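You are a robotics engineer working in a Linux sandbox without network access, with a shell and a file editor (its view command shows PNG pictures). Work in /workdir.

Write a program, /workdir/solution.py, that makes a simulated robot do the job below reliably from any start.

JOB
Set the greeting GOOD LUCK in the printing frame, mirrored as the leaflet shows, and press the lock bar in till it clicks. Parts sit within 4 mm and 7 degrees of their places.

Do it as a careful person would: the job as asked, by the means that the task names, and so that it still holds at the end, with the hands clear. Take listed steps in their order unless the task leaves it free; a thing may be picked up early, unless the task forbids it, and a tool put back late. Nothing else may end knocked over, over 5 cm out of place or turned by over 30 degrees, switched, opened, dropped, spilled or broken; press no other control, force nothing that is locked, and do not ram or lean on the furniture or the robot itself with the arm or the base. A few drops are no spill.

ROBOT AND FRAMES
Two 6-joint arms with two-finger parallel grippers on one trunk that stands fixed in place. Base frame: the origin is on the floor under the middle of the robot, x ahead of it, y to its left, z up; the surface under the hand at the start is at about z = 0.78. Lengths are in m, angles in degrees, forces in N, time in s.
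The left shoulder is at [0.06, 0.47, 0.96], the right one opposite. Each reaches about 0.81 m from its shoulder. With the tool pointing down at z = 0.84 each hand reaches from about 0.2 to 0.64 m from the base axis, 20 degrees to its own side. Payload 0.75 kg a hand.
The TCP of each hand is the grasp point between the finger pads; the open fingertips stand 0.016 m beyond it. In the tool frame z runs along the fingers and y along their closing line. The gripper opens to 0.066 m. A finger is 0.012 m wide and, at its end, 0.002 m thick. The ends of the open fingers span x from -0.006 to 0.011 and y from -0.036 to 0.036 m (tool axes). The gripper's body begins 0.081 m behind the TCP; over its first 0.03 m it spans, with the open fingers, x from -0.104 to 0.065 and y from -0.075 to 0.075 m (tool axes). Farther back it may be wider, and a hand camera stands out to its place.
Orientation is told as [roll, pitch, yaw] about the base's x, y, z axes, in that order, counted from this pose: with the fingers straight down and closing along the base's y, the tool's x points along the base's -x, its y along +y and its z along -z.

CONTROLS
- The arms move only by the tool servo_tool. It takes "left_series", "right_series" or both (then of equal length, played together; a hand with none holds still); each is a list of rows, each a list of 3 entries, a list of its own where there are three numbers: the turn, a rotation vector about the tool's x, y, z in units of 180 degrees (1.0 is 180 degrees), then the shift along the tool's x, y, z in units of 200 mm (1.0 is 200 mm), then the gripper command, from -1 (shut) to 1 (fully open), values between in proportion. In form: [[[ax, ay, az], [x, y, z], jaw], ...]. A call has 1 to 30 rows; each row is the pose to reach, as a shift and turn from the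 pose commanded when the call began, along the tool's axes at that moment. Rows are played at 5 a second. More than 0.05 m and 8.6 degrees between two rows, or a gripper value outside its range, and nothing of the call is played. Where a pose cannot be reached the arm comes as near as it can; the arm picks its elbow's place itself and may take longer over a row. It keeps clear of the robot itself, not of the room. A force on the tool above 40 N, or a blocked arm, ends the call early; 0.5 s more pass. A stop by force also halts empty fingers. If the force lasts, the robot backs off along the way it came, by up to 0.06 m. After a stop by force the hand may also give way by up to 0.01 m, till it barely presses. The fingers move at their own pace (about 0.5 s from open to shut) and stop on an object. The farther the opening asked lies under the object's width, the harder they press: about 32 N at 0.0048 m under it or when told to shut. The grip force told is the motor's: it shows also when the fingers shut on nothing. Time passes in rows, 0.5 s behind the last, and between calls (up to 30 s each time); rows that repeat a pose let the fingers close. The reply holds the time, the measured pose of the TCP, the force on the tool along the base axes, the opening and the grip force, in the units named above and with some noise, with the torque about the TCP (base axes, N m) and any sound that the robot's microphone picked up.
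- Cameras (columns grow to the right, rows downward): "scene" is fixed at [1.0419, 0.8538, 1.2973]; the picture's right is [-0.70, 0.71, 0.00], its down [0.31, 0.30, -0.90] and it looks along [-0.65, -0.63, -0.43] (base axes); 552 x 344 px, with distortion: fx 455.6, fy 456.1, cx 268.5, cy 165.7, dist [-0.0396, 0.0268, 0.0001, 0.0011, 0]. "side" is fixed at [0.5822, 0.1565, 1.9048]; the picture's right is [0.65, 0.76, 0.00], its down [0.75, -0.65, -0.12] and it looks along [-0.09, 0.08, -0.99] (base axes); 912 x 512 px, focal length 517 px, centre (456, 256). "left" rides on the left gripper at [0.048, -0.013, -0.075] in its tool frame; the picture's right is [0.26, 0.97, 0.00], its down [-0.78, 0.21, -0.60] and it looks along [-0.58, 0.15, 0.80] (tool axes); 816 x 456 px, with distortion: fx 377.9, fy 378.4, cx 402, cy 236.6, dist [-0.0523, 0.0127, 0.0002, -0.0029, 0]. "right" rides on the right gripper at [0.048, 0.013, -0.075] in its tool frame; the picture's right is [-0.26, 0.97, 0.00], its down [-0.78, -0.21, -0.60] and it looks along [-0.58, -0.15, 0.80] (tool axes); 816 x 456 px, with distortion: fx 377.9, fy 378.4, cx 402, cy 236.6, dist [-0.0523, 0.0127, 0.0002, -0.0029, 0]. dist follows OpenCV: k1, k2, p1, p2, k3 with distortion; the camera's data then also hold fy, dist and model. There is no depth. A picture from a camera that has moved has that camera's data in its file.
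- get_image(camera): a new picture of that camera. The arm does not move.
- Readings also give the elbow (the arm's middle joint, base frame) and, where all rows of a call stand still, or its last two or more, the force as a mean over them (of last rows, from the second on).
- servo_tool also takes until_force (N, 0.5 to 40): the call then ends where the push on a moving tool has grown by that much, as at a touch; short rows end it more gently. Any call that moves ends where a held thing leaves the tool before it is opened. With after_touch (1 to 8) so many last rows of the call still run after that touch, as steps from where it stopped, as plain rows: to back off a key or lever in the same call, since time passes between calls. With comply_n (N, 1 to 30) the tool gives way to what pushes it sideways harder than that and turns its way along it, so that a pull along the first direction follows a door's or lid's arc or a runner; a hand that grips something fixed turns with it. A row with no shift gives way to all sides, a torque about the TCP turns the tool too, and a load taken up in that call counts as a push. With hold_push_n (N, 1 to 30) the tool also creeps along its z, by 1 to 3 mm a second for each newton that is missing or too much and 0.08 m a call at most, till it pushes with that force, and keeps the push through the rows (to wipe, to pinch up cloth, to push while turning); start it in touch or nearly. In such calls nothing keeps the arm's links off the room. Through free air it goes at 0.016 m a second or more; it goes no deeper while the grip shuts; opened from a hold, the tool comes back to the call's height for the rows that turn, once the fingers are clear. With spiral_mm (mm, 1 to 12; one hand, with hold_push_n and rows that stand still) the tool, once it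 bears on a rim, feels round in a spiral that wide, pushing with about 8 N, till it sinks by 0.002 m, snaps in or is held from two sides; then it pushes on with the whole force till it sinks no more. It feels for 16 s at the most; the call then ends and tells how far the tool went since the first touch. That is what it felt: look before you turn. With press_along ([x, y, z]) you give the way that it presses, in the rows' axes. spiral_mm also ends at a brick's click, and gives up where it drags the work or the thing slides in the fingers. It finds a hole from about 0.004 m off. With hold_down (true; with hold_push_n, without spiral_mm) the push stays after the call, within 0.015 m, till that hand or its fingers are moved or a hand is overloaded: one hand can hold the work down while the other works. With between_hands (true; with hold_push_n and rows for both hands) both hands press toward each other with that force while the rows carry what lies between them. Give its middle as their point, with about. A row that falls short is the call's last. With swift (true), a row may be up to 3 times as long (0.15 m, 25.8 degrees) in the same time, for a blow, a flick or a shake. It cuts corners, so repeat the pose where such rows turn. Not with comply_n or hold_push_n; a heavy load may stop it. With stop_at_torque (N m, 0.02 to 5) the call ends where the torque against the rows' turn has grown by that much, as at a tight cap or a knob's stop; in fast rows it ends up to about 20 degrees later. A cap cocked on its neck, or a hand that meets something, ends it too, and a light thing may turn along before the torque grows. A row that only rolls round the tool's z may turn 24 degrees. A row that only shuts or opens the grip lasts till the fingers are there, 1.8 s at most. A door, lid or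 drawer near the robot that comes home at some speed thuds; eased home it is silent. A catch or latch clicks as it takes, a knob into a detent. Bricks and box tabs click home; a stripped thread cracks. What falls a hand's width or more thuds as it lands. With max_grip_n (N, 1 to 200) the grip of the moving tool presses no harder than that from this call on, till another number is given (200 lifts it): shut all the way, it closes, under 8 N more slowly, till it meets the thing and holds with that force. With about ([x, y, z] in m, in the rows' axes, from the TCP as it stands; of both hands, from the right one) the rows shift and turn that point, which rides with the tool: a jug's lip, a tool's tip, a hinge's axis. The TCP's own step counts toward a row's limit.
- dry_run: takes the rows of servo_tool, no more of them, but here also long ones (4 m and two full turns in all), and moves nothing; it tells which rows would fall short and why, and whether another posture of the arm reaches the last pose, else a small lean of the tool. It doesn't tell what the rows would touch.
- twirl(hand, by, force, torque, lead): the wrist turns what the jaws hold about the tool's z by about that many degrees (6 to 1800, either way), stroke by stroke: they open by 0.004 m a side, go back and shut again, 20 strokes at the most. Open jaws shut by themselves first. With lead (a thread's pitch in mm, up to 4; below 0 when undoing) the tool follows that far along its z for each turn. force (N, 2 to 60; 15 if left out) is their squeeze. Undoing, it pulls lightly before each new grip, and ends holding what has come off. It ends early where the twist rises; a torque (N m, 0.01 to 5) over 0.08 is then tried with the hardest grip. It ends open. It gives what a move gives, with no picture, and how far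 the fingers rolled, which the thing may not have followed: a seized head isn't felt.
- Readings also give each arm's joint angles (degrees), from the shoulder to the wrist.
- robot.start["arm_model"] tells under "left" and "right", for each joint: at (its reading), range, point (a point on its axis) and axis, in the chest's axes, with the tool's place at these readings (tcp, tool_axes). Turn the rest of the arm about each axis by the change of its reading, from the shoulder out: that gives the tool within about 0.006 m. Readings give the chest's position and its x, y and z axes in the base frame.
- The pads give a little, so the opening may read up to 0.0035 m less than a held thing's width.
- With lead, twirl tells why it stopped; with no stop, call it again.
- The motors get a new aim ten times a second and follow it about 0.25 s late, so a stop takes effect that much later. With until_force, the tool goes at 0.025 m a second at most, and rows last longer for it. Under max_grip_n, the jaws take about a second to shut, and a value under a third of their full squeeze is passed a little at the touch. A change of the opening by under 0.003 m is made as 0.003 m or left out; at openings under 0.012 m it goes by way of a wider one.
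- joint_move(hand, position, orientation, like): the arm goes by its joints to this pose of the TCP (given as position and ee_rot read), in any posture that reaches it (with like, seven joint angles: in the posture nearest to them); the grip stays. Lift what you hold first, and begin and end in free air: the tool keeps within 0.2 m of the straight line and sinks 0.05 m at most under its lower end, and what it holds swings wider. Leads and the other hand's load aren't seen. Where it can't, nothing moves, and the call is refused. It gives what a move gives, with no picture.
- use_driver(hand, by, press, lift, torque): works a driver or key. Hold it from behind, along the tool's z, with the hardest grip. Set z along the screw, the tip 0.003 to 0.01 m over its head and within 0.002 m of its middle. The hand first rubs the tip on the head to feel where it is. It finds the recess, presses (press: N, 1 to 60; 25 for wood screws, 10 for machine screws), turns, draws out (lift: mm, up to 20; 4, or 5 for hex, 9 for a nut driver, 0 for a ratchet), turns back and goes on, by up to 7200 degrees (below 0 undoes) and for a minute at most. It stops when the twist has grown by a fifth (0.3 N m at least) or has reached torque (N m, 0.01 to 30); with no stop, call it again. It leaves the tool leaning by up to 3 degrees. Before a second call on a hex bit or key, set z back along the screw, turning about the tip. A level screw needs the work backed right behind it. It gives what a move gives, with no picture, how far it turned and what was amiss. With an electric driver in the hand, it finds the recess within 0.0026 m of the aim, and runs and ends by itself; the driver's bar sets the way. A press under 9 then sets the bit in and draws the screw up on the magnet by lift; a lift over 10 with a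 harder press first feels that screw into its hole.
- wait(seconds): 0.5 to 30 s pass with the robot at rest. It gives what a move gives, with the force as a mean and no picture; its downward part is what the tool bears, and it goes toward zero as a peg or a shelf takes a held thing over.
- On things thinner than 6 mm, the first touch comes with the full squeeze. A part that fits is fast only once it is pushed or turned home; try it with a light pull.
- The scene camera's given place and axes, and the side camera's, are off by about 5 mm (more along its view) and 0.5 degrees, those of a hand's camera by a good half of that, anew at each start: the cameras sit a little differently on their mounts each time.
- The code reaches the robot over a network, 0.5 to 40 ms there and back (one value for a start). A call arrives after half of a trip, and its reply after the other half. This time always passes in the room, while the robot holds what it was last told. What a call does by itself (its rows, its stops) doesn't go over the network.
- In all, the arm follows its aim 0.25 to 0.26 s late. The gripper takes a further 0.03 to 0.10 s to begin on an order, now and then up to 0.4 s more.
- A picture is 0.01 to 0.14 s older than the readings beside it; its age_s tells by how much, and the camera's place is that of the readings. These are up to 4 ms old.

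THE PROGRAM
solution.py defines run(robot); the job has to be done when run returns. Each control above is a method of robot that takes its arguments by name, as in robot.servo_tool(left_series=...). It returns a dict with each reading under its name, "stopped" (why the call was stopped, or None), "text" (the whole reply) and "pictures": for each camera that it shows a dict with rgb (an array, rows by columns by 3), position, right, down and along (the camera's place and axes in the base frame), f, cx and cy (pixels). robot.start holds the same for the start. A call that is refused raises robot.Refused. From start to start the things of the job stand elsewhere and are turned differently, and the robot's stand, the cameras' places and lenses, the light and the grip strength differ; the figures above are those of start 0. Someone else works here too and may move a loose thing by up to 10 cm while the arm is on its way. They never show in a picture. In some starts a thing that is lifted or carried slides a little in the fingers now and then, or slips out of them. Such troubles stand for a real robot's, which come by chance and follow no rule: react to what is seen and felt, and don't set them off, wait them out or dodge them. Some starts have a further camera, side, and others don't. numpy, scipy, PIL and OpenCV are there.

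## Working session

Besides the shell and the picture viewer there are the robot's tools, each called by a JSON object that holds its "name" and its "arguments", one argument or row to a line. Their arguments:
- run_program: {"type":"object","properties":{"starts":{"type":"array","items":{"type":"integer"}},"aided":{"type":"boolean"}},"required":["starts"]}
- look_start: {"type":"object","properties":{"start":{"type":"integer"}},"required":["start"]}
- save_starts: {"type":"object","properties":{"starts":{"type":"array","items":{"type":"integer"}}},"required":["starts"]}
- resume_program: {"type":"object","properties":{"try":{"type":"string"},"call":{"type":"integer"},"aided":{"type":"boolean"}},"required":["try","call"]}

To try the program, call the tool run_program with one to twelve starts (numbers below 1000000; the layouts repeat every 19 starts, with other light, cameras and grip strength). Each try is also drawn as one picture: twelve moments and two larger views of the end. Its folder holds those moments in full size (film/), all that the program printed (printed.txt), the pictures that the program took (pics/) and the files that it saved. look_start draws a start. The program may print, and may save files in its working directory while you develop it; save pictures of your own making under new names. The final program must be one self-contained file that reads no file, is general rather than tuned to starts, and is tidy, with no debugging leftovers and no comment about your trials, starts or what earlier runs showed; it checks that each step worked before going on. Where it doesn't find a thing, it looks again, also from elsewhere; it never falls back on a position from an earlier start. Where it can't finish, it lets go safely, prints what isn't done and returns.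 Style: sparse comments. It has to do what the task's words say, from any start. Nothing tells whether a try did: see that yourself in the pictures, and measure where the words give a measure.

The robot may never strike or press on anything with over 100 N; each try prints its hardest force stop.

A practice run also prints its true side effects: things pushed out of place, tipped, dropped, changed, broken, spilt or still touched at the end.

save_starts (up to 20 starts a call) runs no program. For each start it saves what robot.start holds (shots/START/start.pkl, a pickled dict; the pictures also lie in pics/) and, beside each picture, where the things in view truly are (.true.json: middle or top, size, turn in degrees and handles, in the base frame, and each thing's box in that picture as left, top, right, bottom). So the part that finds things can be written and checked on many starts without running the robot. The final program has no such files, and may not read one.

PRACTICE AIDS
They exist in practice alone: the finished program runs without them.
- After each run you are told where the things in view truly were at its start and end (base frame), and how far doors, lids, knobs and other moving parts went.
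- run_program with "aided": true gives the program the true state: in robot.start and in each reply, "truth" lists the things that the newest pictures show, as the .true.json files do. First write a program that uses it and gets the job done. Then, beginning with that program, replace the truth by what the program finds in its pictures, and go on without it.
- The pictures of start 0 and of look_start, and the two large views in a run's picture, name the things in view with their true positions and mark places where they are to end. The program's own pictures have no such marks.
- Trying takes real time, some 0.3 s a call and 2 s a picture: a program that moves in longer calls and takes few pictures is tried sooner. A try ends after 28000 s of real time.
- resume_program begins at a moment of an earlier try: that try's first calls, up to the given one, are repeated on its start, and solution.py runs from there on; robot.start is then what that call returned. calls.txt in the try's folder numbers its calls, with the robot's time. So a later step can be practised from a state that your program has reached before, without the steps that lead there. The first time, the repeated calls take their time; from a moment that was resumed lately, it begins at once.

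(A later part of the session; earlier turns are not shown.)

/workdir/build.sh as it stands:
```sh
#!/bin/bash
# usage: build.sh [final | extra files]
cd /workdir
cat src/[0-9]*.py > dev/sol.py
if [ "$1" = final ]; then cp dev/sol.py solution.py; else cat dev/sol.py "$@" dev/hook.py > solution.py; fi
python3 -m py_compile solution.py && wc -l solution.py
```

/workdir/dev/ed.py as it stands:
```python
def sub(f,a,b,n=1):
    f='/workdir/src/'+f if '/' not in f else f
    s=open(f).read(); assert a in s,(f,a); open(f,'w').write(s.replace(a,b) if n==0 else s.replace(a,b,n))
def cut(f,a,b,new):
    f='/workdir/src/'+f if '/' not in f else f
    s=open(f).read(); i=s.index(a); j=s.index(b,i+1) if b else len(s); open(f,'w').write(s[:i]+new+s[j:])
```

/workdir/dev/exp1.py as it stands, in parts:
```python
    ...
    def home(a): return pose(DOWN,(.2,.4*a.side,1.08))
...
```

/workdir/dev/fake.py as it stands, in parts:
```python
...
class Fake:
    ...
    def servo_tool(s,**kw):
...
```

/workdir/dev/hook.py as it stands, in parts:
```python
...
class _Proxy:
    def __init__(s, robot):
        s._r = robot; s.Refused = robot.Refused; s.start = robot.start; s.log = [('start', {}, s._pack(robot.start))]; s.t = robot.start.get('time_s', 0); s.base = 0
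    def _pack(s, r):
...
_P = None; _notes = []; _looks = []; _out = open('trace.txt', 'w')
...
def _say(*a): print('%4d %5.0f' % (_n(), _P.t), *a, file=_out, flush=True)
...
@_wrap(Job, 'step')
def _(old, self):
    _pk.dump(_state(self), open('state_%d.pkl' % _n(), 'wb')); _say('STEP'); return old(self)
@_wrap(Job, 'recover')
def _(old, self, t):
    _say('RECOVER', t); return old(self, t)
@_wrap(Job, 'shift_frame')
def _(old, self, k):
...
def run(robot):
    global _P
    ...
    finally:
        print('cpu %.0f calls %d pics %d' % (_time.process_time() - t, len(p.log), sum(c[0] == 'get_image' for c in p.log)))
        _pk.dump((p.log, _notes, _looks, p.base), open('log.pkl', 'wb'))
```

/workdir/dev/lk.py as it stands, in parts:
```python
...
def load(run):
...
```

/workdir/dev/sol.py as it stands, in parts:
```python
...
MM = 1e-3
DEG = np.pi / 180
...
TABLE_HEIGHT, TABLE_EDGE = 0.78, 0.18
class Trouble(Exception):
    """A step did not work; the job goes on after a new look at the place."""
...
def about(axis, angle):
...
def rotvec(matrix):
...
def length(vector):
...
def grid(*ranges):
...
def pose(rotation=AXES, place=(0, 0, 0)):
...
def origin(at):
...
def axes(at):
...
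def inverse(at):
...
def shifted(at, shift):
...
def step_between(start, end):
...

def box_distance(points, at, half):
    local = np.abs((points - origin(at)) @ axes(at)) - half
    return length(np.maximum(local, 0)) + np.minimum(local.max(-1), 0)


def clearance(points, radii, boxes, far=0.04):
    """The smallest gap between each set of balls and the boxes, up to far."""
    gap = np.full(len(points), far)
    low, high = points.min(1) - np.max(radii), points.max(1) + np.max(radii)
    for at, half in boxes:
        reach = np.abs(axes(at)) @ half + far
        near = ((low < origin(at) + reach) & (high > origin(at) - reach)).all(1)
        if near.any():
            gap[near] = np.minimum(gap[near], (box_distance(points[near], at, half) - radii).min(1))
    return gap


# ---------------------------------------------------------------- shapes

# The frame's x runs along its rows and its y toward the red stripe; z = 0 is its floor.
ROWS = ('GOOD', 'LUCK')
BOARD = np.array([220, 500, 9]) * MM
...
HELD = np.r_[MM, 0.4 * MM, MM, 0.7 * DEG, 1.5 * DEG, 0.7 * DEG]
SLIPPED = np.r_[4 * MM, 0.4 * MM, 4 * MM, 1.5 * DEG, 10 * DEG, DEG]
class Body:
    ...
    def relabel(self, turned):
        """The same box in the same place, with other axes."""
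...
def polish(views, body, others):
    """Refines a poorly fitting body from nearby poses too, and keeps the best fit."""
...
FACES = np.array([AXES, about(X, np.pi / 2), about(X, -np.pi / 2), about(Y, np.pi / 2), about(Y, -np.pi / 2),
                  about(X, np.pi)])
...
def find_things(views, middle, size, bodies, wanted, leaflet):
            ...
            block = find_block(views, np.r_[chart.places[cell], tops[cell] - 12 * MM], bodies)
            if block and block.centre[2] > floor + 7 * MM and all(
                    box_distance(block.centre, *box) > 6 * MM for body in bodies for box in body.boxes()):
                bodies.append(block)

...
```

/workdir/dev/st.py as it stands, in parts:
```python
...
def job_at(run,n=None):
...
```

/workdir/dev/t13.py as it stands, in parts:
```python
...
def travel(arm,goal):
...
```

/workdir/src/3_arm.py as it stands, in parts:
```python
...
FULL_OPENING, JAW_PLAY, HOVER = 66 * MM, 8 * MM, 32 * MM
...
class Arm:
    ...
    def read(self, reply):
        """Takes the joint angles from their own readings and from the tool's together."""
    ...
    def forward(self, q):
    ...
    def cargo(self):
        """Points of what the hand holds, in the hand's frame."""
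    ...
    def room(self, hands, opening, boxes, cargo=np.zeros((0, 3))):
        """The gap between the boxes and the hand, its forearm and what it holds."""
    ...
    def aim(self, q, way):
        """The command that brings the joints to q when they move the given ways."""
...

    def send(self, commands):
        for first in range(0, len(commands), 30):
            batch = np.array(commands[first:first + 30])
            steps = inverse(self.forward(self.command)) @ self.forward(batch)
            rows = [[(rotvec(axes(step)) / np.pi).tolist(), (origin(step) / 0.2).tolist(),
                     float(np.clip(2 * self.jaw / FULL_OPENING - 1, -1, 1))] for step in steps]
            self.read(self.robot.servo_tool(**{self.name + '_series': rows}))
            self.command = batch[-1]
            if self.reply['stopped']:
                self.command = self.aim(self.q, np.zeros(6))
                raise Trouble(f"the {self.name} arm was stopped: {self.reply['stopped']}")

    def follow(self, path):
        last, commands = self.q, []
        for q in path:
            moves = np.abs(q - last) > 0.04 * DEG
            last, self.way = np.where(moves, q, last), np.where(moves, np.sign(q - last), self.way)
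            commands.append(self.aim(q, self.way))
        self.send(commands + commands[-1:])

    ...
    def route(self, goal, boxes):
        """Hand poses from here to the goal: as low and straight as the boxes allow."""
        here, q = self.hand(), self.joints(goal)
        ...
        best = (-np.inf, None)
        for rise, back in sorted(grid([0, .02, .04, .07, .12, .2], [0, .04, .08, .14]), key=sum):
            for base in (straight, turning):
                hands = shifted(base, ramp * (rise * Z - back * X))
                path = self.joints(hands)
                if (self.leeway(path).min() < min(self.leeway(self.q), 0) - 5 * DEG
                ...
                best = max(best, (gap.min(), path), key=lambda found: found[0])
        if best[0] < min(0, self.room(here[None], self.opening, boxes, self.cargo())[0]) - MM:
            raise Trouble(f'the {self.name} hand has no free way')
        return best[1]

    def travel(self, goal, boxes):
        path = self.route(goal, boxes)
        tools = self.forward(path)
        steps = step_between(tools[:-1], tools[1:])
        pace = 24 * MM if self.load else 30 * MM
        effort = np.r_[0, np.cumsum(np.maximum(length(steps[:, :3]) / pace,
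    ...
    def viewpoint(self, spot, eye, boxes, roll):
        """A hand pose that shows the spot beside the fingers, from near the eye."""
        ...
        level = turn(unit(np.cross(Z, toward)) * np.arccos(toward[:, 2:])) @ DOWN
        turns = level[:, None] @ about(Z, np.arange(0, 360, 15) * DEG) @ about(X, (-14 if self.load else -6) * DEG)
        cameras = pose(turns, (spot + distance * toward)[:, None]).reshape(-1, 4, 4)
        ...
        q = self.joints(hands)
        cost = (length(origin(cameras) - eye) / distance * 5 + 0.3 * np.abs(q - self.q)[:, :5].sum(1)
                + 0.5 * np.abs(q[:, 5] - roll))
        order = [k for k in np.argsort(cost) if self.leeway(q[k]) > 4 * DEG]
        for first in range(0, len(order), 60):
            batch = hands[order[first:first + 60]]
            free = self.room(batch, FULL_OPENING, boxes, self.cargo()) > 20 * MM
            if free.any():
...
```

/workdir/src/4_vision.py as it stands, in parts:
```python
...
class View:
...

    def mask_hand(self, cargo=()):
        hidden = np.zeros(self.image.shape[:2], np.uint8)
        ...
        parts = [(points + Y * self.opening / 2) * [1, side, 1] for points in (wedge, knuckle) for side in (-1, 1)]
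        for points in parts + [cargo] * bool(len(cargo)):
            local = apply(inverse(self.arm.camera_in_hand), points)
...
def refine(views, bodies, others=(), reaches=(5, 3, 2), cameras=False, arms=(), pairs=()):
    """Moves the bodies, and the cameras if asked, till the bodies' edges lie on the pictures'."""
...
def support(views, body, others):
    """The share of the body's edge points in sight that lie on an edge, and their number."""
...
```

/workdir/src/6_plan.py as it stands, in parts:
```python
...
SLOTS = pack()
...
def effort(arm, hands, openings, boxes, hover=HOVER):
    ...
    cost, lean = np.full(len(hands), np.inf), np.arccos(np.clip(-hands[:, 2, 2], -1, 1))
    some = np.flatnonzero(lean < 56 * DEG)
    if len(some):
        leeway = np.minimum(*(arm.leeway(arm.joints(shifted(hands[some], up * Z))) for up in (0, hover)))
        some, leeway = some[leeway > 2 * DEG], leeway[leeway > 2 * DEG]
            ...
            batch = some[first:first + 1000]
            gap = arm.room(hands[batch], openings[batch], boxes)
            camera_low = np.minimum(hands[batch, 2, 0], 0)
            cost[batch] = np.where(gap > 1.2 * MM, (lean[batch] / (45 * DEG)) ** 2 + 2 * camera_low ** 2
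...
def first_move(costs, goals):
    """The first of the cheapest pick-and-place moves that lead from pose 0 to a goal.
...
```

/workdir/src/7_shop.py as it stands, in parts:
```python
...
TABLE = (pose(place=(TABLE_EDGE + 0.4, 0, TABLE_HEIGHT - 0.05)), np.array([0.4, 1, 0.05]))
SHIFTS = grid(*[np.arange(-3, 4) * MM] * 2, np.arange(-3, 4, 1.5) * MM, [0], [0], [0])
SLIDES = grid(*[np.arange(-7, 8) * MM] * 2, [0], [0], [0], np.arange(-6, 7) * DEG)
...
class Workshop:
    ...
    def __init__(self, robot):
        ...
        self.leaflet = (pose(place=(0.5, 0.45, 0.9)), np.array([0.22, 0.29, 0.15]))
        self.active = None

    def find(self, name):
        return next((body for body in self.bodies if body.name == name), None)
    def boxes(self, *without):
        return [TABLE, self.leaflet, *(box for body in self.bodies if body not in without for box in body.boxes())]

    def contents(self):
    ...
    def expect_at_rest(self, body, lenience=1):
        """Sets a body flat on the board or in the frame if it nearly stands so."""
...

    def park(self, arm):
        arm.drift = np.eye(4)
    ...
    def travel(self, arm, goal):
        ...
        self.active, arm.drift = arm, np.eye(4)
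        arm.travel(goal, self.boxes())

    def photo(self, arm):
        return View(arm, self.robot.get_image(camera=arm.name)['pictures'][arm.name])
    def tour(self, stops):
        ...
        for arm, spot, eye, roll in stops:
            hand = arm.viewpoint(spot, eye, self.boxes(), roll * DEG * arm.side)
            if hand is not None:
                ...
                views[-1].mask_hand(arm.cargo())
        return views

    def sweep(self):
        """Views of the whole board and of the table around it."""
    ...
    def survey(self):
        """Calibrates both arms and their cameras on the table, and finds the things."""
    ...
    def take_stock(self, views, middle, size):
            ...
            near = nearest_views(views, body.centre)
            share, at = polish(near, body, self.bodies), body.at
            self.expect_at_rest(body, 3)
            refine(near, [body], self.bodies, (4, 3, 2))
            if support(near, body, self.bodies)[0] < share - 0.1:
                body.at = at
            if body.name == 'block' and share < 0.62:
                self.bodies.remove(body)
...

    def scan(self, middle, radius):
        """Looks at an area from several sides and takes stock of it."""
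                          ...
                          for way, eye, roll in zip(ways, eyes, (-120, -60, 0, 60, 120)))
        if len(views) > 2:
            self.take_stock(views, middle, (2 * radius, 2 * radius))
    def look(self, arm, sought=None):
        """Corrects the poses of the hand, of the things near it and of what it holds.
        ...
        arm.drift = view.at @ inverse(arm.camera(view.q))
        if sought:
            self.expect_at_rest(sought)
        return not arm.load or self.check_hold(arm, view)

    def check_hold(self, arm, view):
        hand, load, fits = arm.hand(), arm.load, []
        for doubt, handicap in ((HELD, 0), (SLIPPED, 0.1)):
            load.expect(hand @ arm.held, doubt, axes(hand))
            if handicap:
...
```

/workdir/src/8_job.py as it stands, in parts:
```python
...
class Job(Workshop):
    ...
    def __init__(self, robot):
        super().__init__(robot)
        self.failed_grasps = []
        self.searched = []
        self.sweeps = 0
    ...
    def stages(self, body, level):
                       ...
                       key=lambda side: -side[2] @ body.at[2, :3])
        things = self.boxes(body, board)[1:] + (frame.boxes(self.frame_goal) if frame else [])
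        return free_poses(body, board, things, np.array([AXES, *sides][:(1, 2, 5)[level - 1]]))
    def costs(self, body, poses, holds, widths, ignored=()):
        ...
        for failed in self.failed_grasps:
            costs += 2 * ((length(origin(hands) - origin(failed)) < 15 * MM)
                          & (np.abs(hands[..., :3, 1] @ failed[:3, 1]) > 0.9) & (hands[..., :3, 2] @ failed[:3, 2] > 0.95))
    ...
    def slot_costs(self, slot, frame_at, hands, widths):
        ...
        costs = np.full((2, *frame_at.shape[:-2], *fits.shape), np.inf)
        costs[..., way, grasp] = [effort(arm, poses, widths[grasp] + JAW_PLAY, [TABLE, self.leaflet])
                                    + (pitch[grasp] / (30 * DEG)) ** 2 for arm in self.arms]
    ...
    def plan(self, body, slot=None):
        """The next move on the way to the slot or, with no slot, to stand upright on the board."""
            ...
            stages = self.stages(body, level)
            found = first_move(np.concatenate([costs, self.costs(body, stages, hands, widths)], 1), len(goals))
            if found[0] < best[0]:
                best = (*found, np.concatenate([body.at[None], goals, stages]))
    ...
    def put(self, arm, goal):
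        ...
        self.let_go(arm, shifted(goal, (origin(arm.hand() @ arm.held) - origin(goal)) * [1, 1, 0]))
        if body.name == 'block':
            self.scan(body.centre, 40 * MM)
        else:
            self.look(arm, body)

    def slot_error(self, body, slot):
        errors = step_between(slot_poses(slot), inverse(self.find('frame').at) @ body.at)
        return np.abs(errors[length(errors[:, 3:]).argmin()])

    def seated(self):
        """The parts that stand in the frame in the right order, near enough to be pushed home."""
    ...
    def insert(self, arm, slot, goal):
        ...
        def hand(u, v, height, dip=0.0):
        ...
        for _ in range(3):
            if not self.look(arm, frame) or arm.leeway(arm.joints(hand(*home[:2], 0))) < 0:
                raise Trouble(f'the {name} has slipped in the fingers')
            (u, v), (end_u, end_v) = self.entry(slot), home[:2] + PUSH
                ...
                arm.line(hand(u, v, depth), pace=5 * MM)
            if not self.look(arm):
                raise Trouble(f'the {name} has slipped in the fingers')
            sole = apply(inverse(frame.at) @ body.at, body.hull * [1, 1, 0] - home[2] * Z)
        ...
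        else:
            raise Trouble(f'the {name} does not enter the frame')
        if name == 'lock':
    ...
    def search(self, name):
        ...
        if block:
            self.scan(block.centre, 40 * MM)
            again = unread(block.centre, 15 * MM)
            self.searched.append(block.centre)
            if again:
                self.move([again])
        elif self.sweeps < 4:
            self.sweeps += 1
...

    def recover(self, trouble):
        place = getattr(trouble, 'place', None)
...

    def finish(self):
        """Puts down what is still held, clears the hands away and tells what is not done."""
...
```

View /workdir/pics/m.png

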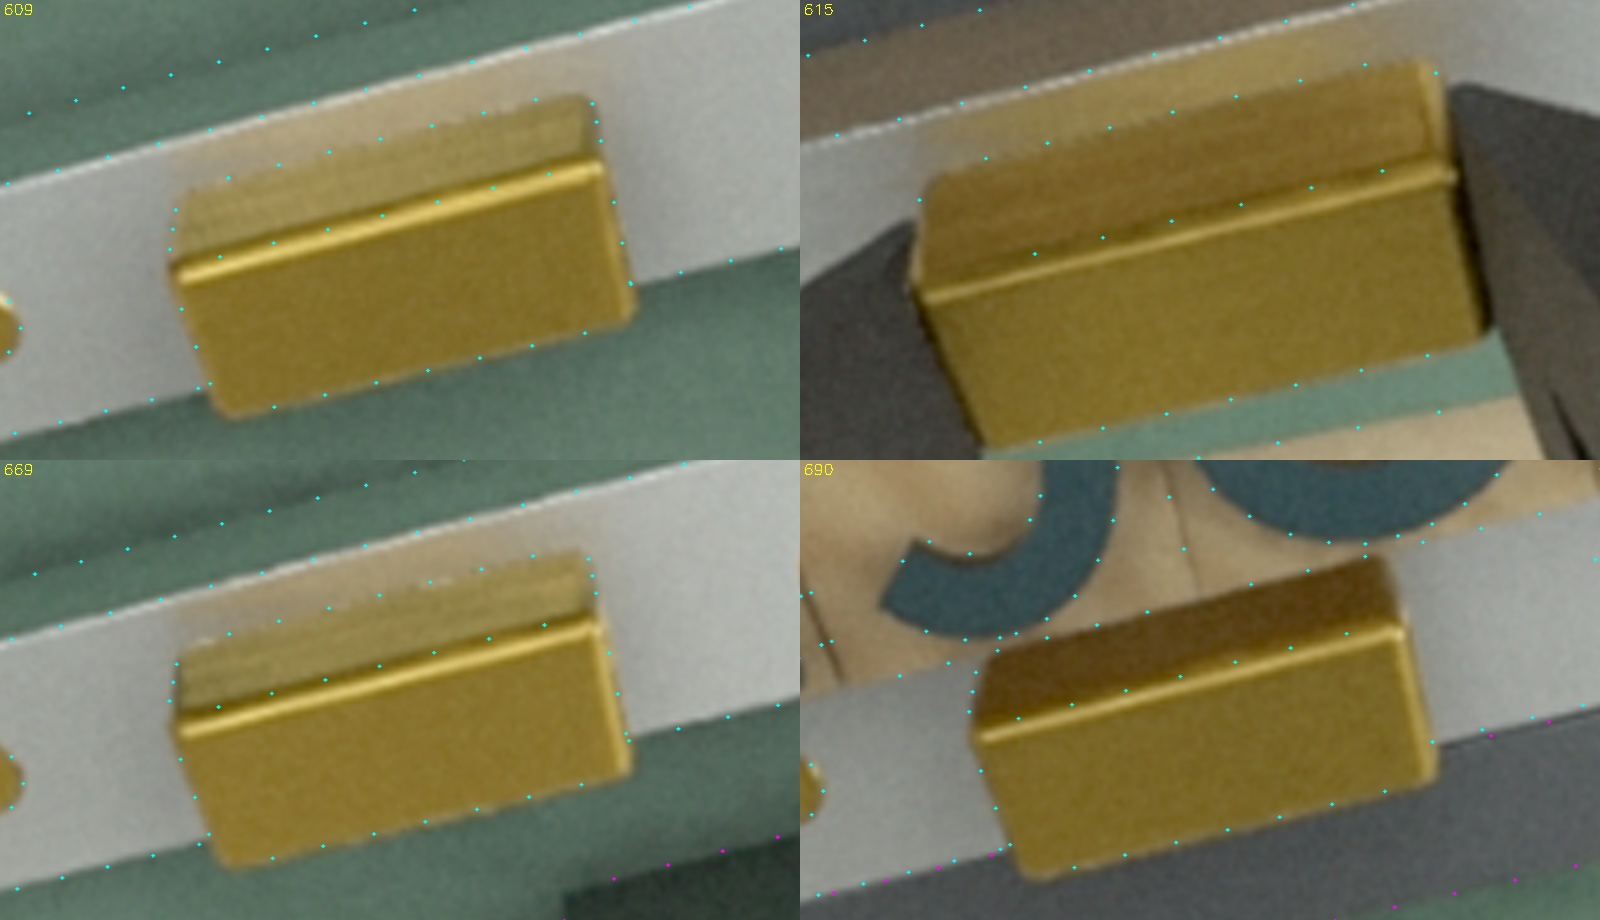

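```bash
cd /workdir/dev; export OMP_NUM_THREADS=1; grep -h -o "stopped in row.*" ../runs/016_start19/trace.txt | head -2; cat > e1.py <<'EOF'
from ed import *
# --- arm
cut('3_arm.py',"    def send(self, commands):","    def follow(",'''    def send(self, commands):
        path = [self.command]
        for command in commands:
            step = step_between(self.forward(path[-1]), self.forward(command))
            count = 1 + int(max(length(step[:3]) / (40 * MM), length(step[3:]) / (7.6 * DEG)))
            path += list(np.linspace(path[-1], command, count + 1)[1:])
        for first in range(1, len(path), 30):
            batch = np.array(path[first:first + 30])
            steps = inverse(self.forward(self.command)) @ self.forward(batch)
            rows = [[(rotvec(axes(step)) / np.pi).tolist(), (origin(step) / 0.2).tolist(),
                     float(np.clip(2 * self.jaw / FULL_OPENING - 1, -1, 1))] for step in steps]
            self.read(self.robot.servo_tool(**{self.name + '_series': rows}))
            self.command, stop = batch[-1], self.reply['stopped']
            if stop or 'out of reach' in self.reply['text']:
                self.command = self.aim(self.q, np.zeros(6))
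                raise Trouble(f"the {self.name} arm was stopped: {stop or 'out of reach'}",
                              origin(self.hand()) if stop else None)

''')
sub('3_arm.py',"""        for rise, back in sorted(grid([0, .02, .04, .07, .12, .2], [0, .04, .08, .14]), key=sum):
            for base in (straight, turning):
                hands = shifted(base, ramp * (rise * Z - back * X))
""","""        for detour in sorted(grid([0, -.04, -.08, -.14], [0, -.06, -.13], [0, .02, .04, .07, .12, .2]), key=length):
            for base in (straight, turning):
                hands = shifted(base, ramp * detour)
""")
sub('3_arm.py',"""        cost = (length(origin(cameras) - eye) / distance * 5 + 0.3 * np.abs(q - self.q)[:, :5].sum(1)
                + 0.5 * np.abs(q[:, 5] - roll))
""","""        cost = (length(origin(cameras) - eye) / distance * 5 + 0.3 * np.abs(q - self.q)[:, :5].sum(1)
                + (2 * hands[:, 2, 2] if roll is None else 0.5 * np.abs(q[:, 5] - roll * DEG * self.side)))
""")
# --- plan
sub('6_plan.py',"""            gap = arm.room(hands[batch], openings[batch], boxes)
""","""            gap = np.minimum(arm.room(hands[batch], openings[batch], boxes),
                             arm.room(shifted(hands[batch], hover * Z), FULL_OPENING, tall) - 2 * MM)
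""")
sub('6_plan.py',"""    some = np.flatnonzero(lean < 56 * DEG)
""","""    some = np.flatnonzero(lean < 56 * DEG)
    tall = [(at, half) for at, half in boxes if at[2, 3] + np.abs(at[2, :3]) @ half > TABLE_HEIGHT + 0.1]
""")
# --- shop
sub('7_shop.py',"""SHIFTS = grid""","""STAND = [(pose(place=(-0.1, 0, 0.8)), np.array([0.3, 0.7, 0.048])),
         *((pose(place=(0.06, y, 0.9)), np.array([0.1, 0.1, 0.11])) for y in (-0.47, 0.47))]
SHIFTS = grid""")
sub('7_shop.py',"""        self.active = None
""","""        self.active = None
        self.failed = []
""")
sub('7_shop.py',"""        return [TABLE, self.leaflet, *(box for body in self.bodies if body not in without for box in body.boxes())]
""","""        return [TABLE, *STAND, self.leaflet,
                *(box for body in self.bodies if body not in without for box in body.boxes())]
""")
sub('7_shop.py',"""    def park(self, arm):""",'''    def level(self, views, body):
        """Sets a body flat unless the pictures speak against it."""
        share, at = support(views, body, self.bodies)[0], body.at
        self.expect_at_rest(body, 3)
        refine(views, [body], self.bodies, (4, 3, 2))
        if support(views, body, self.bodies)[0] < share - 0.1:
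            body.at = at

    def park(self, arm):''')
sub('7_shop.py',"""        arm.travel(goal, self.boxes())

    def photo""","""        self.failed.append(goal)
        arm.travel(goal, self.boxes())
        self.failed.pop()

    def photo""")
cut('7_shop.py',"            hand = arm.viewpoint(","        return views\n\n    def sweep","""            hand, arm.jaw = arm.viewpoint(spot, eye, self.boxes(), roll), FULL_OPENING
            if hand is not None and (self.active is not arm or arm.route(hand, self.boxes()) is not None):
                self.travel(arm, hand)
                views.append(self.photo(arm))
""")
sub('3_arm.py',"""        if best[0] < min(0, self.room(here[None], self.opening, boxes, self.cargo())[0]) - MM:
            raise Trouble(f'the {self.name} hand has no free way')
        return best[1]
""","""        return best[1] if best[0] > min(0, self.room(here[None], self.opening, boxes, self.cargo())[0]) - MM else None
""")
sub('3_arm.py',"""        path = self.route(goal, boxes)
""","""        path = self.route(goal, boxes)
        if path is None:
            raise Trouble(f'the {self.name} hand has no free way')
""")
sub('3_arm.py','''"""Hand poses from here to the goal: as low and straight as the boxes allow."""''','''"""Joint angles from here to the goal, as low and straight as the boxes allow; None if blocked."""''')
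sub('3_arm.py',"about(X, (-14 if self.load else -6) * DEG)","about(X, -6 * DEG)")
sub('3_arm.py',"self.room(batch, FULL_OPENING, boxes, self.cargo()) > 20","self.room(batch, FULL_OPENING, boxes) > 20")
sub('4_vision.py',"def mask_hand(self, cargo=()):","def mask_hand(self):")
sub('4_vision.py',"for points in parts + [cargo] * bool(len(cargo)):","for points in parts:")
sub('7_shop.py',"""            share, at = polish(near, body, self.bodies), body.at
            self.expect_at_rest(body, 3)
            refine(near, [body], self.bodies, (4, 3, 2))
            if support(near, body, self.bodies)[0] < share - 0.1:
                body.at = at
""","""            share = polish(near, body, self.bodies)
            self.level(near, body)
""")
cut('7_shop.py',"    def scan(","        if len(views) > 2:",'''    def scan(self, middle, radius, heading=0.0):
        """Looks at an area from four sides and from above, and takes stock of it."""
        middle = np.r_[middle[:2], TABLE_HEIGHT + 0.015]
        arm = min(self.arms, key=lambda arm: length(arm.shoulder - middle))
        ways = np.insert(about(Z, heading + np.arange(4) * np.pi / 2)[:, :, 0], 2, 0.4 * Z, 0)
        views = self.tour((arm, middle + way * [1, 1, 0] * radius / 4, middle + 0.11 * way + (0.09 + 1.2 * radius) * Z, None)
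                          for way in ways)
''')
sub('7_shop.py',"""        if sought:
            self.expect_at_rest(sought)
""","""        if sought and sought.name != 'frame':
            self.level([view], sought)
""")
sub('7_shop.py',"""        for doubt, handicap in ((HELD, 0), (SLIPPED, 0.1)):
""","""        firm = HELD * [1, 1, 1, 1, 0.08 if load.name == 'lock' else 1, 1]  # the rounded knob shows its roll poorly
        for doubt, handicap in ((firm, 0), (SLIPPED, 0.1)):
""")
# --- job
sub('8_job.py',"        self.failed_grasps = []\n","        self.unchecked = []\n")
sub('8_job.py',"self.failed_grasps","self.failed",0)
sub('8_job.py',"(length(origin(hands) - origin(failed)) < 15 * MM)","(length(hands[..., :2, 3] - failed[:2, 3]) < 15 * MM)")
sub('8_job.py',"things = self.boxes(body, board)[1:] +","things = self.boxes(body, board)[1 + len(STAND):] +")
sub('8_job.py',"[TABLE, self.leaflet])","self.boxes(*self.bodies))")
sub('8_job.py',"""            found = first_move(np.concatenate([costs, self.costs(body, stages, hands, widths)], 1), len(goals))
""","""            detours = (length(origin(stages) - body.centre) + length(origin(stages) - frame.centre))[:, None] / 2
            found = first_move(np.concatenate([costs, self.costs(body, stages, hands, widths) + detours], 1), len(goals))
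""")
sub('8_job.py',"""        if body.name == 'block':
            self.scan(body.centre, 40 * MM)
        else:
            self.look(arm, body)
""","""        if body.name == 'block':
            self.inspect(body)
        else:
            self.look(arm, body)

    def inspect(self, block):
        side = max(axes(block.at).T, key=lambda axis: abs(axis[0]))
        self.scan(block.centre, 40 * MM, np.arctan(side[1] / side[0]))
""")
sub('8_job.py',"""hand(*home[:2], 0))) < 0:
                raise Trouble(f'the {name} has slipped in the fingers')""","""hand(*home[:2], 0))) < -3 * DEG:
                raise Trouble(f'the {name} has slipped in the fingers', frame.centre)""")
sub('8_job.py',"""            if not self.look(arm):
                raise Trouble(f'the {name} has slipped in the fingers')""","""            if not self.look(arm):
                raise Trouble(f'the {name} has slipped in the fingers', frame.centre)""")
sub('8_job.py',"does not enter the frame')","does not enter the frame', frame.centre)")
sub('8_job.py',"""            self.scan(block.centre, 40 * MM)
            again = unread(block.centre, 15 * MM)
            self.searched.append(block.centre)
            if again:
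                self.move([again])
""","""            self.inspect(block)
            again = unread(block.centre, 15 * MM)
            self.searched.append(block.centre)
            if again:
                self.move([again])
                self.searched.pop()
""")
cut('8_job.py',"    def recover(","    def finish(",'''    def recover(self):
        if self.active:
            self.free_hand()
            if self.active.load:
                self.set_aside(self.active)
        while self.unchecked and self.bodies:
            board = self.find('board')
            reach = BOARD / 2 - [30 * MM, 10 * MM, 0]
            self.scan(np.clip(self.unchecked.pop(), board.centre - reach, board.centre + reach + 0.06 * X), 0.12)

    def work(self):
        troubles, upset = 0, False
        for _ in range(80):
            try:
                if upset:
                    self.recover()
                    upset = False
                if len(self.bodies) < 2:
                    self.survey()
                if len(self.seated()) == len(SLOTS) or troubles > 14:
                    break
                self.step()
            except (Trouble, self.robot.Refused) as error:
                print(f'Trouble: {error}')
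                troubles, upset = troubles + 1, True
                if getattr(error, 'place', None) is not None:
                    self.unchecked.append(error.place)
                if troubles > 17:
                    break

''')
sub('./hook.py',"""def _(old, self, t):
    _say('RECOVER', t); return old(self, t)""","""def _(old, self):
    _say('RECOVER', np.array(self.unchecked) * 1000); return old(self)
_print = print
def print(*a, **k):
    if not k and str(a[0]).startswith('Trouble'): _say('TROUBLE', str(a[0])[9:200]); _P.troubles.append(str(a[0])[9:49])
    else: _print(*a, **k)""")
sub('./hook.py',"s.base = 0","s.base = 0; s.troubles = []")
sub('./hook.py',"""len(p.log), sum(c[0] == 'get_image' for c in p.log)))""","""len(p.log), sum(c[0] == 'get_image' for c in p.log)), len(p.troubles), list(dict.fromkeys(p.troubles))[:4])""")
EOF
python3 e1.py && cd .. && ./build.sh && cd dev && cat > t15.py <<'EOF'
from st import *
import cProfile,pstats
job=job_at('016_start29',126);job.failed=[]
b=[b for b in job.bodies if b.name=='block'];print([x.centre for x in b]);b=min(b,key=lambda b:S.length(b.centre-[.48,.17,.79]))
faces = S.FACES[np.abs(S.FACES[:, :, 2] @ b.at[2, :3]) < 0.75]
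b.relabel(np.round(max(faces, key=lambda face: face[:, 2] @ b.at[0, :3])))
cProfile.run('r=job.plan(b)','/tmp/p');pstats.Stats('/tmp/p').sort_stats('tottime').print_stats(9);print(r[3])
EOF
python3 t15.py | cut -c1-150; python3 t13.py 016_start27 94 2>&1 | tail -3; python3 t13.py 016_start33 196 2>&1 | tail -3
```

```text
stopped in row 8 (left hand): the held thing left the tool; the commanded pose is now the measured one
stopped in row 8 (left hand): the held thing left the tool; the commanded pose is now the measured one
2091 solution.py
[array([ 0.48, -0.1 ,  0.79]), array([ 0.48, -0.2 ,  0.79]), array([0.48, 0.17, 0.79])]
Fri Dec 25 12:25:24 2026    /tmp/p

         80773 function calls (80767 primitive calls) in 25.191 seconds

   Ordered by: internal time
   List reduced from 158 to 9 due to restriction <9>

   ncalls  tottime  percall  cumtime  percall filename:lineno(function)
    10349   14.223    0.001   14.223    0.001 {method 'reduce' of 'numpy.ufunc' objects}
     1206    6.556    0.005   19.762    0.016 /workdir/dev/sol.py:101(box_distance)
      202    1.263    0.006   23.468    0.116 /workdir/dev/sol.py:106(clearance)
      204    0.845    0.004    0.848    0.004 /workdir/dev/sol.py:83(apply)
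      518    0.115    0.000    0.115    0.000 {method 'outer' of 'numpy.ufunc' objects}
      108    0.108    0.001    0.213    0.002 /workdir/dev/sol.py:415(backward)
      102    0.108    0.001    0.220    0.002 /workdir/dev/sol.py:345(hand_balls)
       96    0.080    0.001   24.748    0.258 /workdir/dev/sol.py:450(room)


[[-0.    0.38 -0.92  0.36]
 [-0.   -0.92 -0.38  0.15]
 [-1.    0.    0.    0.8 ]
 [ 0.    0.    0.    1.  ]]
goal left [0.43 0.1  0.83] [-47.04  45.09  60.98   6.37  78.89  44.97] room [0.04 0.02]
4 [0.38 0.38 0.92] [0.04 0.02]
ok
right [ 51.47  27.61  91.78  -5.72  56.69 -37.89] [ 0.37 -0.12  0.84]
goal left [0.39 0.17 0.83] [-45.9   28.52  91.05   7.36  64.29  59.55] room [0.04 0.02]
ok
```

```bash
cd /workdir/dev; export OMP_NUM_THREADS=1; cat > e2.py <<'EOF'
from ed import *
cut('1_geom.py',"def box_distance(",None,'''def box_distance(points, at, half):
    """The points' coordinates come first, as in (3, n)."""
    local = np.abs(np.float32(axes(at).T) @ points - np.float32(origin(at) @ axes(at))[:, None])
    local -= np.float32(half)[:, None]
    return np.sqrt((np.maximum(local, 0) ** 2).sum(0)) + np.minimum(local.max(0), 0)


def clearance(points, radii, boxes, far=0.022):
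    """The smallest gap between each set of balls and the boxes, up to far."""
    gap, radii = np.full(len(points), far), np.broadcast_to(radii, points.shape[1])
    for first in range(0, len(radii), 50):
        part, sizes = np.ascontiguousarray(points[:, first:first + 50].T, np.float32), radii[first:first + 50, None]
        low, high = part.min(1) - sizes.max(), part.max(1) + sizes.max()
        for at, half in boxes:
            centre, reach = at[:3, 3:], np.abs(axes(at)) @ half[:, None] + gap
            near = np.flatnonzero(((low < centre + reach) & (high > centre - reach)).all(0))
            if len(near):
                distance = box_distance(part[..., near].reshape(3, -1), at, half).reshape(-1, len(near))
                gap[near] = np.minimum(gap[near], (distance - sizes).min(0))
    return gap
''')
sub('5_find.py',"""            if block and block.centre[2] > floor + 7 * MM and all(
                    box_distance(block.centre, *box) > 6 * MM for body in bodies for box in body.boxes()):
""","""            if block and block.centre[2] > floor + 7 * MM and clearance(
                    block.centre[None, None], 6 * MM, [box for body in bodies for box in body.boxes()])[0] > 0:
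""")
EOF
python3 e2.py && cd .. && ./build.sh && cd dev && grep -n "box_distance" sol.py;  python3 t15.py | cut -c1-150
```

```text
2095 solution.py
101:def box_distance(points, at, half):
118:                distance = box_distance(part[..., near].reshape(3, -1), at, half).reshape(-1, len(near))
[array([ 0.48, -0.1 ,  0.79]), array([ 0.48, -0.2 ,  0.79]), array([0.48, 0.17, 0.79])]
Fri Dec 25 12:26:08 2026    /tmp/p

         217035 function calls (217029 primitive calls) in 3.690 seconds

   Ordered by: internal time
   List reduced from 154 to 9 due to restriction <9>

   ncalls  tottime  percall  cumtime  percall filename:lineno(function)
      204    0.871    0.004    0.875    0.004 /workdir/dev/sol.py:83(apply)
      202    0.643    0.003    1.855    0.009 /workdir/dev/sol.py:108(clearance)
     2560    0.359    0.000    0.448    0.000 /workdir/dev/sol.py:101(box_distance)
      610    0.350    0.001    0.350    0.001 {built-in method numpy.ascontiguousarray}
    18557    0.246    0.000    0.246    0.000 {method 'reduce' of 'numpy.ufunc' objects}
      108    0.129    0.001    0.252    0.002 /workdir/dev/sol.py:419(backward)
      102    0.123    0.001    0.228    0.002 /workdir/dev/sol.py:349(hand_balls)
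      518    0.109    0.000    0.109    0.000 {method 'outer' of 'numpy.ufunc' objects}
      108    0.084    0.001    0.435    0.004 /workdir/dev/sol.py:440(joints)


[[-0.    0.38 -0.92  0.36]
 [-0.   -0.92 -0.38  0.15]
 [-1.    0.    0.    0.8 ]
 [ 0.    0.    0.    1.  ]]
```

{"name": "run_program", "arguments": {
  "starts": [38,46,48,52,54,39],
  "aided": true
}}

```text
start 38: the program ran to its end; ended at 802 s after 371 calls; force stops 0; side effects: none; picture: runs/017_start38/film.png
truly, at the start (base frame, m): printing frame middle [0.382, 0.0, 0.797], turned -90.0 degrees; letter g block middle [0.265, -0.238, 0.801], turned 112.0 degrees; letter o block middle [0.364, -0.151, 0.801], turned 165.0 degrees; letter o block middle [0.266, 0.006, 0.801], turned 129.0 degrees; letter d block middle [0.486, 0.024, 0.791], turned 0.0 degrees; letter l block middle [0.278, 0.08, 0.801], turned -152.0 degrees; letter u block middle [0.366, 0.117, 0.801], turned -89.0 degrees; letter c block middle [0.344, 0.232, 0.801], turned 72.0 degrees; letter k block middle [0.277, -0.111, 0.801], turned -147.0 degrees; spacer bar middle [0.473, 0.104, 0.788], turned 93.0 degrees; lock bar middle [0.462, -0.092, 0.797], turned 178.0 degrees; letter p block middle [0.415, -0.213, 0.801], turned -88.0 degrees; letter t block middle [0.351, 0.153, 0.801], turned -83.0 degrees; letter q block middle [0.287, 0.153, 0.801], turned -98.0 degrees; project board middle [0.347, 0.0, 0.784], turned -90.0 degrees; paper towel middle [0.62, -0.204, 0.784], its own corners [[0.525, -0.126, 0.785], [0.512, -0.263, 0.784], [0.716, -0.283, 0.785], [0.729, -0.146, 0.787]], 100% lying open
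truly, at the end (base frame, m): printing frame middle [0.384, -0.002, 0.797], turned -91.0 degrees; letter g block middle [0.413, -0.037, 0.806], turned -91.0 degrees; letter o block middle [0.414, 0.009, 0.806], turned -91.0 degrees; letter o block middle [0.414, -0.014, 0.806], turned 89.0 degrees; letter d block middle [0.414, 0.032, 0.806], turned -91.0 degrees; letter l block middle [0.372, -0.038, 0.806], turned -91.0 degrees; letter u block middle [0.372, -0.016, 0.806], turned -91.0 degrees; letter c block middle [0.372, 0.007, 0.806], turned -91.0 degrees; letter k block middle [0.373, 0.031, 0.806], turned -91.0 degrees; spacer bar middle [0.393, -0.002, 0.802], turned 89.0 degrees; lock bar middle [0.35, -0.002, 0.805], turned 89.0 degrees; leaflet middle [0.352, 0.508, 0.913], turned -93.0 degrees; letter q block middle [0.287, 0.153, 0.801], turned -98.0 degrees; letter t block middle [0.351, 0.153, 0.801], turned -83.0 degrees; letter p block middle [0.415, -0.213, 0.801], turned -88.0 degrees
GOOD LUCK is set and the lock has clicked.
cpu 186 calls 372 pics 95 1 ['the D is not where it was']

start 46: the program ran to its end; ended at 755 s after 380 calls; force stops 0; side effects: none; picture: runs/017_start46/film.png
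truly, at the start (base frame, m): printing frame middle [0.513, -0.057, 0.796], turned -82.0 degrees; letter g block middle [0.414, -0.148, 0.801], turned 132.0 degrees; letter o block middle [0.522, -0.335, 0.795], turned 91.0 degrees; letter o block middle [0.435, 0.107, 0.801], turned 87.0 degrees; letter d block middle [0.38, -0.001, 0.801], turned -155.0 degrees; letter l block middle [0.42, -0.053, 0.801], turned -3.0 degrees; letter u block middle [0.431, -0.204, 0.801], turned -50.0 degrees; letter c block middle [0.477, -0.204, 0.801], turned -153.0 degrees; letter k block middle [0.353, -0.367, 0.795], turned -164.0 degrees; spacer bar middle [0.341, -0.271, 0.797], turned -92.0 degrees; lock bar middle [0.296, -0.217, 0.798], turned -76.0 degrees; letter q block middle [0.337, 0.053, 0.801], turned -98.0 degrees; letter t block middle [0.401, 0.053, 0.801], turned -83.0 degrees; project board middle [0.397, -0.1, 0.784], turned -90.0 degrees; letter p block middle [0.465, -0.313, 0.801], turned -88.0 degrees; card offcut middle [0.616, 0.037, 0.783], its own corners [[0.628, 0.081, 0.783], [0.572, 0.025, 0.783], [0.604, -0.007, 0.783], [0.66, 0.05, 0.783]], 100% lying open
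truly, at the end (base frame, m): printing frame middle [0.486, -0.083, 0.797], turned -104.0 degrees; letter g block middle [0.507, -0.124, 0.806], turned -104.0 degrees; letter o block middle [0.518, -0.079, 0.806], turned -104.0 degrees; letter o block middle [0.512, -0.102, 0.806], turned -104.0 degrees; letter d block middle [0.523, -0.058, 0.806], turned -104.0 degrees; letter l block middle [0.466, -0.115, 0.806], turned -104.0 degrees; letter u block middle [0.471, -0.094, 0.806], turned -104.0 degrees; letter c block middle [0.477, -0.072, 0.806], turned -104.0 degrees; letter k block middle [0.483, -0.049, 0.806], turned -104.0 degrees; spacer bar middle [0.495, -0.085, 0.802], turned -104.0 degrees; lock bar middle [0.453, -0.075, 0.805], turned 76.0 degrees; leaflet middle [0.402, 0.384, 0.913], turned -90.0 degrees; letter p block middle [0.465, -0.313, 0.801], turned -88.0 degrees
GOOD LUCK is set and the lock has clicked.
cpu 219 calls 381 pics 96 2 ['the O has slipped in the fingers', 'the O is not where it was']

start 48: the program ran to its end; ended at 909 s after 452 calls; force stops 0; side effects: none; picture: runs/017_start48/film.png
truly, at the start (base frame, m): printing frame middle [0.465, 0.059, 0.796], turned 102.0 degrees; letter g block middle [0.265, -0.142, 0.801], turned -11.0 degrees; letter o block middle [0.48, -0.206, 0.791], turned 150.0 degrees; letter o block middle [0.367, -0.048, 0.801], turned -73.0 degrees; letter d block middle [0.485, 0.172, 0.791], turned -43.0 degrees; letter l block middle [0.411, 0.194, 0.801], turned -8.0 degrees; letter u block middle [0.36, 0.054, 0.801], turned 83.0 degrees; letter c block middle [0.456, 0.228, 0.801], turned 22.0 degrees; letter k block middle [0.483, -0.097, 0.792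], turned 152.0 degrees; spacer bar middle [0.272, 0.269, 0.797], turned -175.0 degrees; lock bar middle [0.323, -0.075, 0.798], turned 101.0 degrees; letter p block middle [0.415, -0.163, 0.801], turned -88.0 degrees; letter t block middle [0.351, 0.203, 0.801], turned -83.0 degrees; letter q block middle [0.287, 0.203, 0.801], turned -98.0 degrees; project board middle [0.347, 0.05, 0.784], turned -90.0 degrees; paper towel middle [0.62, -0.154, 0.784], its own corners [[0.525, -0.076, 0.785], [0.512, -0.213, 0.784], [0.716, -0.233, 0.785], [0.729, -0.096, 0.787]], 100% lying open
truly, at the end (base frame, m): printing frame middle [0.418, 0.073, 0.797], turned 126.0 degrees; letter g block middle [0.373, 0.083, 0.806], turned 126.0 degrees; letter o block middle [0.4, 0.045, 0.806], turned -54.0 degrees; letter o block middle [0.387, 0.064, 0.806], turned -54.0 degrees; letter d block middle [0.414, 0.027, 0.806], turned 126.0 degrees; letter l block middle [0.406, 0.108, 0.806], turned 126.0 degrees; letter u block middle [0.418, 0.091, 0.806], turned 126.0 degrees; letter c block middle [0.432, 0.072, 0.806], turned 126.0 degrees; letter k block middle [0.446, 0.053, 0.806], turned 126.0 degrees; spacer bar middle [0.41, 0.067, 0.802], turned -54.0 degrees; lock bar middle [0.445, 0.092, 0.805], turned 126.0 degrees; leaflet middle [0.36, 0.546, 0.913], turned -93.0 degrees; letter q block middle [0.287, 0.203, 0.801], turned -98.0 degrees; letter t block middle [0.351, 0.203, 0.801], turned -83.0 degrees; letter p block middle [0.415, -0.163, 0.801], turned -88.0 degrees
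truly, parts that move: heat tool switch slides from 0 (shut) to 12 (open) mm: -0 at the start, -0 to -0 on the way, -0 at the end
GOOD LUCK is set and the lock has clicked.
cpu 207 calls 453 pics 112 0 []

start 52: the program ran to its end; ended at 746 s after 372 calls; force stops 0; side effects: none; picture: runs/017_start52/film.png
truly, at the start (base frame, m): printing frame middle [0.378, -0.068, 0.797], turned -89.0 degrees; letter g block middle [0.45, -0.172, 0.801], turned -175.0 degrees; letter o block middle [0.255, -0.224, 0.801], turned -89.0 degrees; letter o block middle [0.327, 0.037, 0.801], turned 112.0 degrees; letter d block middle [0.391, -0.161, 0.801], turned -26.0 degrees; letter l block middle [0.386, 0.171, 0.801], turned 165.0 degrees; letter u block middle [0.444, 0.198, 0.795], turned -114.0 degrees; letter c block middle [0.478, 0.101, 0.791], turned -86.0 degrees; letter k block middle [0.253, -0.268, 0.801], turned 112.0 degrees; spacer bar middle [0.275, -0.036, 0.797], turned 87.0 degrees; lock bar middle [0.326, -0.295, 0.798], turned 108.0 degrees; letter q block middle [0.279, 0.082, 0.801], turned -97.0 degrees; letter t block middle [0.343, 0.084, 0.801], turned -82.0 degrees; project board middle [0.343, -0.069, 0.784], turned -89.0 degrees; letter p block middle [0.416, -0.28, 0.801], turned -87.0 degrees; palette tile middle [0.6, -0.445, 0.783], turned -93.0 degrees
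truly, at the end (base frame, m): printing frame middle [0.379, -0.068, 0.797], turned -89.0 degrees; letter g block middle [0.41, -0.102, 0.806], turned -89.0 degrees; letter o block middle [0.409, -0.056, 0.806], turned 91.0 degrees; letter o block middle [0.409, -0.079, 0.806], turned 91.0 degrees; letter d block middle [0.408, -0.033, 0.806], turned -89.0 degrees; letter l block middle [0.368, -0.104, 0.806], turned -89.0 degrees; letter u block middle [0.368, -0.083, 0.806], turned -89.0 degrees; letter c block middle [0.367, -0.06, 0.806], turned -89.0 degrees; letter k block middle [0.367, -0.036, 0.806], turned -89.0 degrees; spacer bar middle [0.388, -0.068, 0.802], turned -89.0 degrees; lock bar middle [0.345, -0.069, 0.805], turned -89.0 degrees; leaflet middle [0.357, 0.445, 0.913], turned -94.0 degrees; letter p block middle [0.416, -0.281, 0.801], turned -87.0 degrees; letter q block middle [0.279, 0.082, 0.801], turned -97.0 degrees
GOOD LUCK is set and the lock has clicked.
cpu 173 calls 373 pics 92 0 []

start 54: the program ran to its end; ended at 1234 s after 343 calls; force stops 0; side effects: none; picture: runs/017_start54/film.png
truly, at the start (base frame, m): printing frame middle [0.482, 0.032, 0.797], turned -91.0 degrees; letter g block middle [0.466, 0.151, 0.801], turned -41.0 degrees; letter o block middle [0.486, -0.071, 0.801], turned 35.0 degrees; letter o block middle [0.518, 0.143, 0.797], turned -47.0 degrees; letter d block middle [0.344, -0.025, 0.801], turned 29.0 degrees; letter l block middle [0.297, 0.289, 0.801], turned -37.0 degrees; letter u block middle [0.537, 0.251, 0.793], turned 60.0 degrees; letter c block middle [0.303, 0.137, 0.801], turned 180.0 degrees; letter k block middle [0.338, 0.037, 0.801], turned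 114.0 degrees; spacer bar middle [0.387, -0.021, 0.797], turned -96.0 degrees; lock bar middle [0.533, -0.168, 0.791], turned -99.0 degrees; letter q block middle [0.338, 0.201, 0.801], turned -99.0 degrees; letter t block middle [0.402, 0.2, 0.801], turned -84.0 degrees; letter p block middle [0.459, -0.167, 0.801], turned -89.0 degrees; project board middle [0.395, 0.047, 0.784], turned -91.0 degrees; card offcut middle [0.616, 0.187, 0.783], its own corners [[0.628, 0.231, 0.783], [0.572, 0.175, 0.783], [0.604, 0.143, 0.783], [0.66, 0.2, 0.783]], 100% lying open
truly, at the end (base frame, m): printing frame middle [0.454, 0.064, 0.797], turned -79.0 degrees; letter g block middle [0.49, 0.036, 0.806], turned -79.0 degrees; letter o block middle [0.486, 0.058, 0.806], turned -79.0 degrees; letter o block middle [0.518, 0.143, 0.797], turned -47.0 degrees; letter d block middle [0.344, -0.025, 0.801], turned 29.0 degrees; letter l block middle [0.297, 0.289, 0.801], turned -37.0 degrees; letter u block middle [0.537, 0.251, 0.793], turned 60.0 degrees; letter c block middle [0.303, 0.137, 0.801], turned 180.0 degrees; letter k block middle [0.338, 0.037, 0.801], turned 114.0 degrees; spacer bar middle [0.387, -0.021, 0.797], turned -96.0 degrees; lock bar middle [0.533, -0.168, 0.791], turned -99.0 degrees; leaflet middle [0.411, 0.584, 0.913], turned -83.0 degrees; letter q block middle [0.338, 0.201, 0.801], turned -99.0 degrees; letter t block middle [0.402, 0.2, 0.801], turned -84.0 degrees
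Not set in the frame: O, D, spacer, L, U, C, K, lock.
cpu 739 calls 344 pics 117 15 ['there is no way to move the O']

start 39: the program ran to its end; ended at 766 s after 369 calls; force stops 0; side effects: none; picture: runs/017_start39/film.png
truly, at the start (base frame, m): printing frame middle [0.432, 0.0, 0.797], turned -90.0 degrees; letter g block middle [0.518, -0.166, 0.797], turned 122.0 degrees; letter o block middle [0.313, 0.01, 0.801], turned -39.0 degrees; letter o block middle [0.38, 0.215, 0.801], turned 51.0 degrees; letter d block middle [0.486, -0.282, 0.791], turned -75.0 degrees; letter l block middle [0.327, 0.278, 0.79], turned 64.0 degrees; letter u block middle [0.449, 0.149, 0.801], turned 67.0 degrees; letter c block middle [0.311, 0.069, 0.801], turned -16.0 degrees; letter k block middle [0.314, -0.089, 0.801], turned -42.0 degrees; spacer bar middle [0.355, 0.112, 0.797], turned -3.0 degrees; lock bar middle [0.422, -0.096, 0.798], turned -1.0 degrees; letter p block middle [0.465, -0.213, 0.801], turned -88.0 degrees; letter q block middle [0.337, 0.153, 0.801], turned -98.0 degrees; letter t block middle [0.401, 0.153, 0.801], turned -83.0 degrees; project board middle [0.397, 0.0, 0.784], turned -90.0 degrees; paper towel middle [0.67, -0.204, 0.784], its own corners [[0.575, -0.126, 0.785], [0.562, -0.263, 0.784], [0.766, -0.283, 0.785], [0.779, -0.146, 0.787]], 100% lying open
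truly, at the end (base frame, m): printing frame middle [0.443, -0.005, 0.797], turned -94.0 degrees; letter g block middle [0.471, -0.042, 0.806], turned -94.0 degrees; letter o block middle [0.472, -0.019, 0.806], turned -94.0 degrees; letter o block middle [0.474, 0.004, 0.806], turned -94.0 degrees; letter d block middle [0.476, 0.027, 0.806], turned -94.0 degrees; letter l block middle [0.429, -0.04, 0.806], turned -94.0 degrees; letter u block middle [0.431, -0.018, 0.806], turned -94.0 degrees; letter c block middle [0.432, 0.005, 0.806], turned -94.0 degrees; letter k block middle [0.434, 0.028, 0.806], turned -94.0 degrees; spacer bar middle [0.452, -0.006, 0.802], turned 86.0 degrees; lock bar middle [0.409, -0.003, 0.805], turned 86.0 degrees; leaflet middle [0.431, 0.528, 0.913], turned -91.0 degrees; letter q block middle [0.337, 0.153, 0.801], turned -98.0 degrees; letter t block middle [0.401, 0.153, 0.801], turned -83.0 degrees; letter p block middle [0.465, -0.213, 0.801], turned -88.0 degrees
GOOD LUCK is set and the lock has clicked.
cpu 171 calls 370 pics 93 0 []
```

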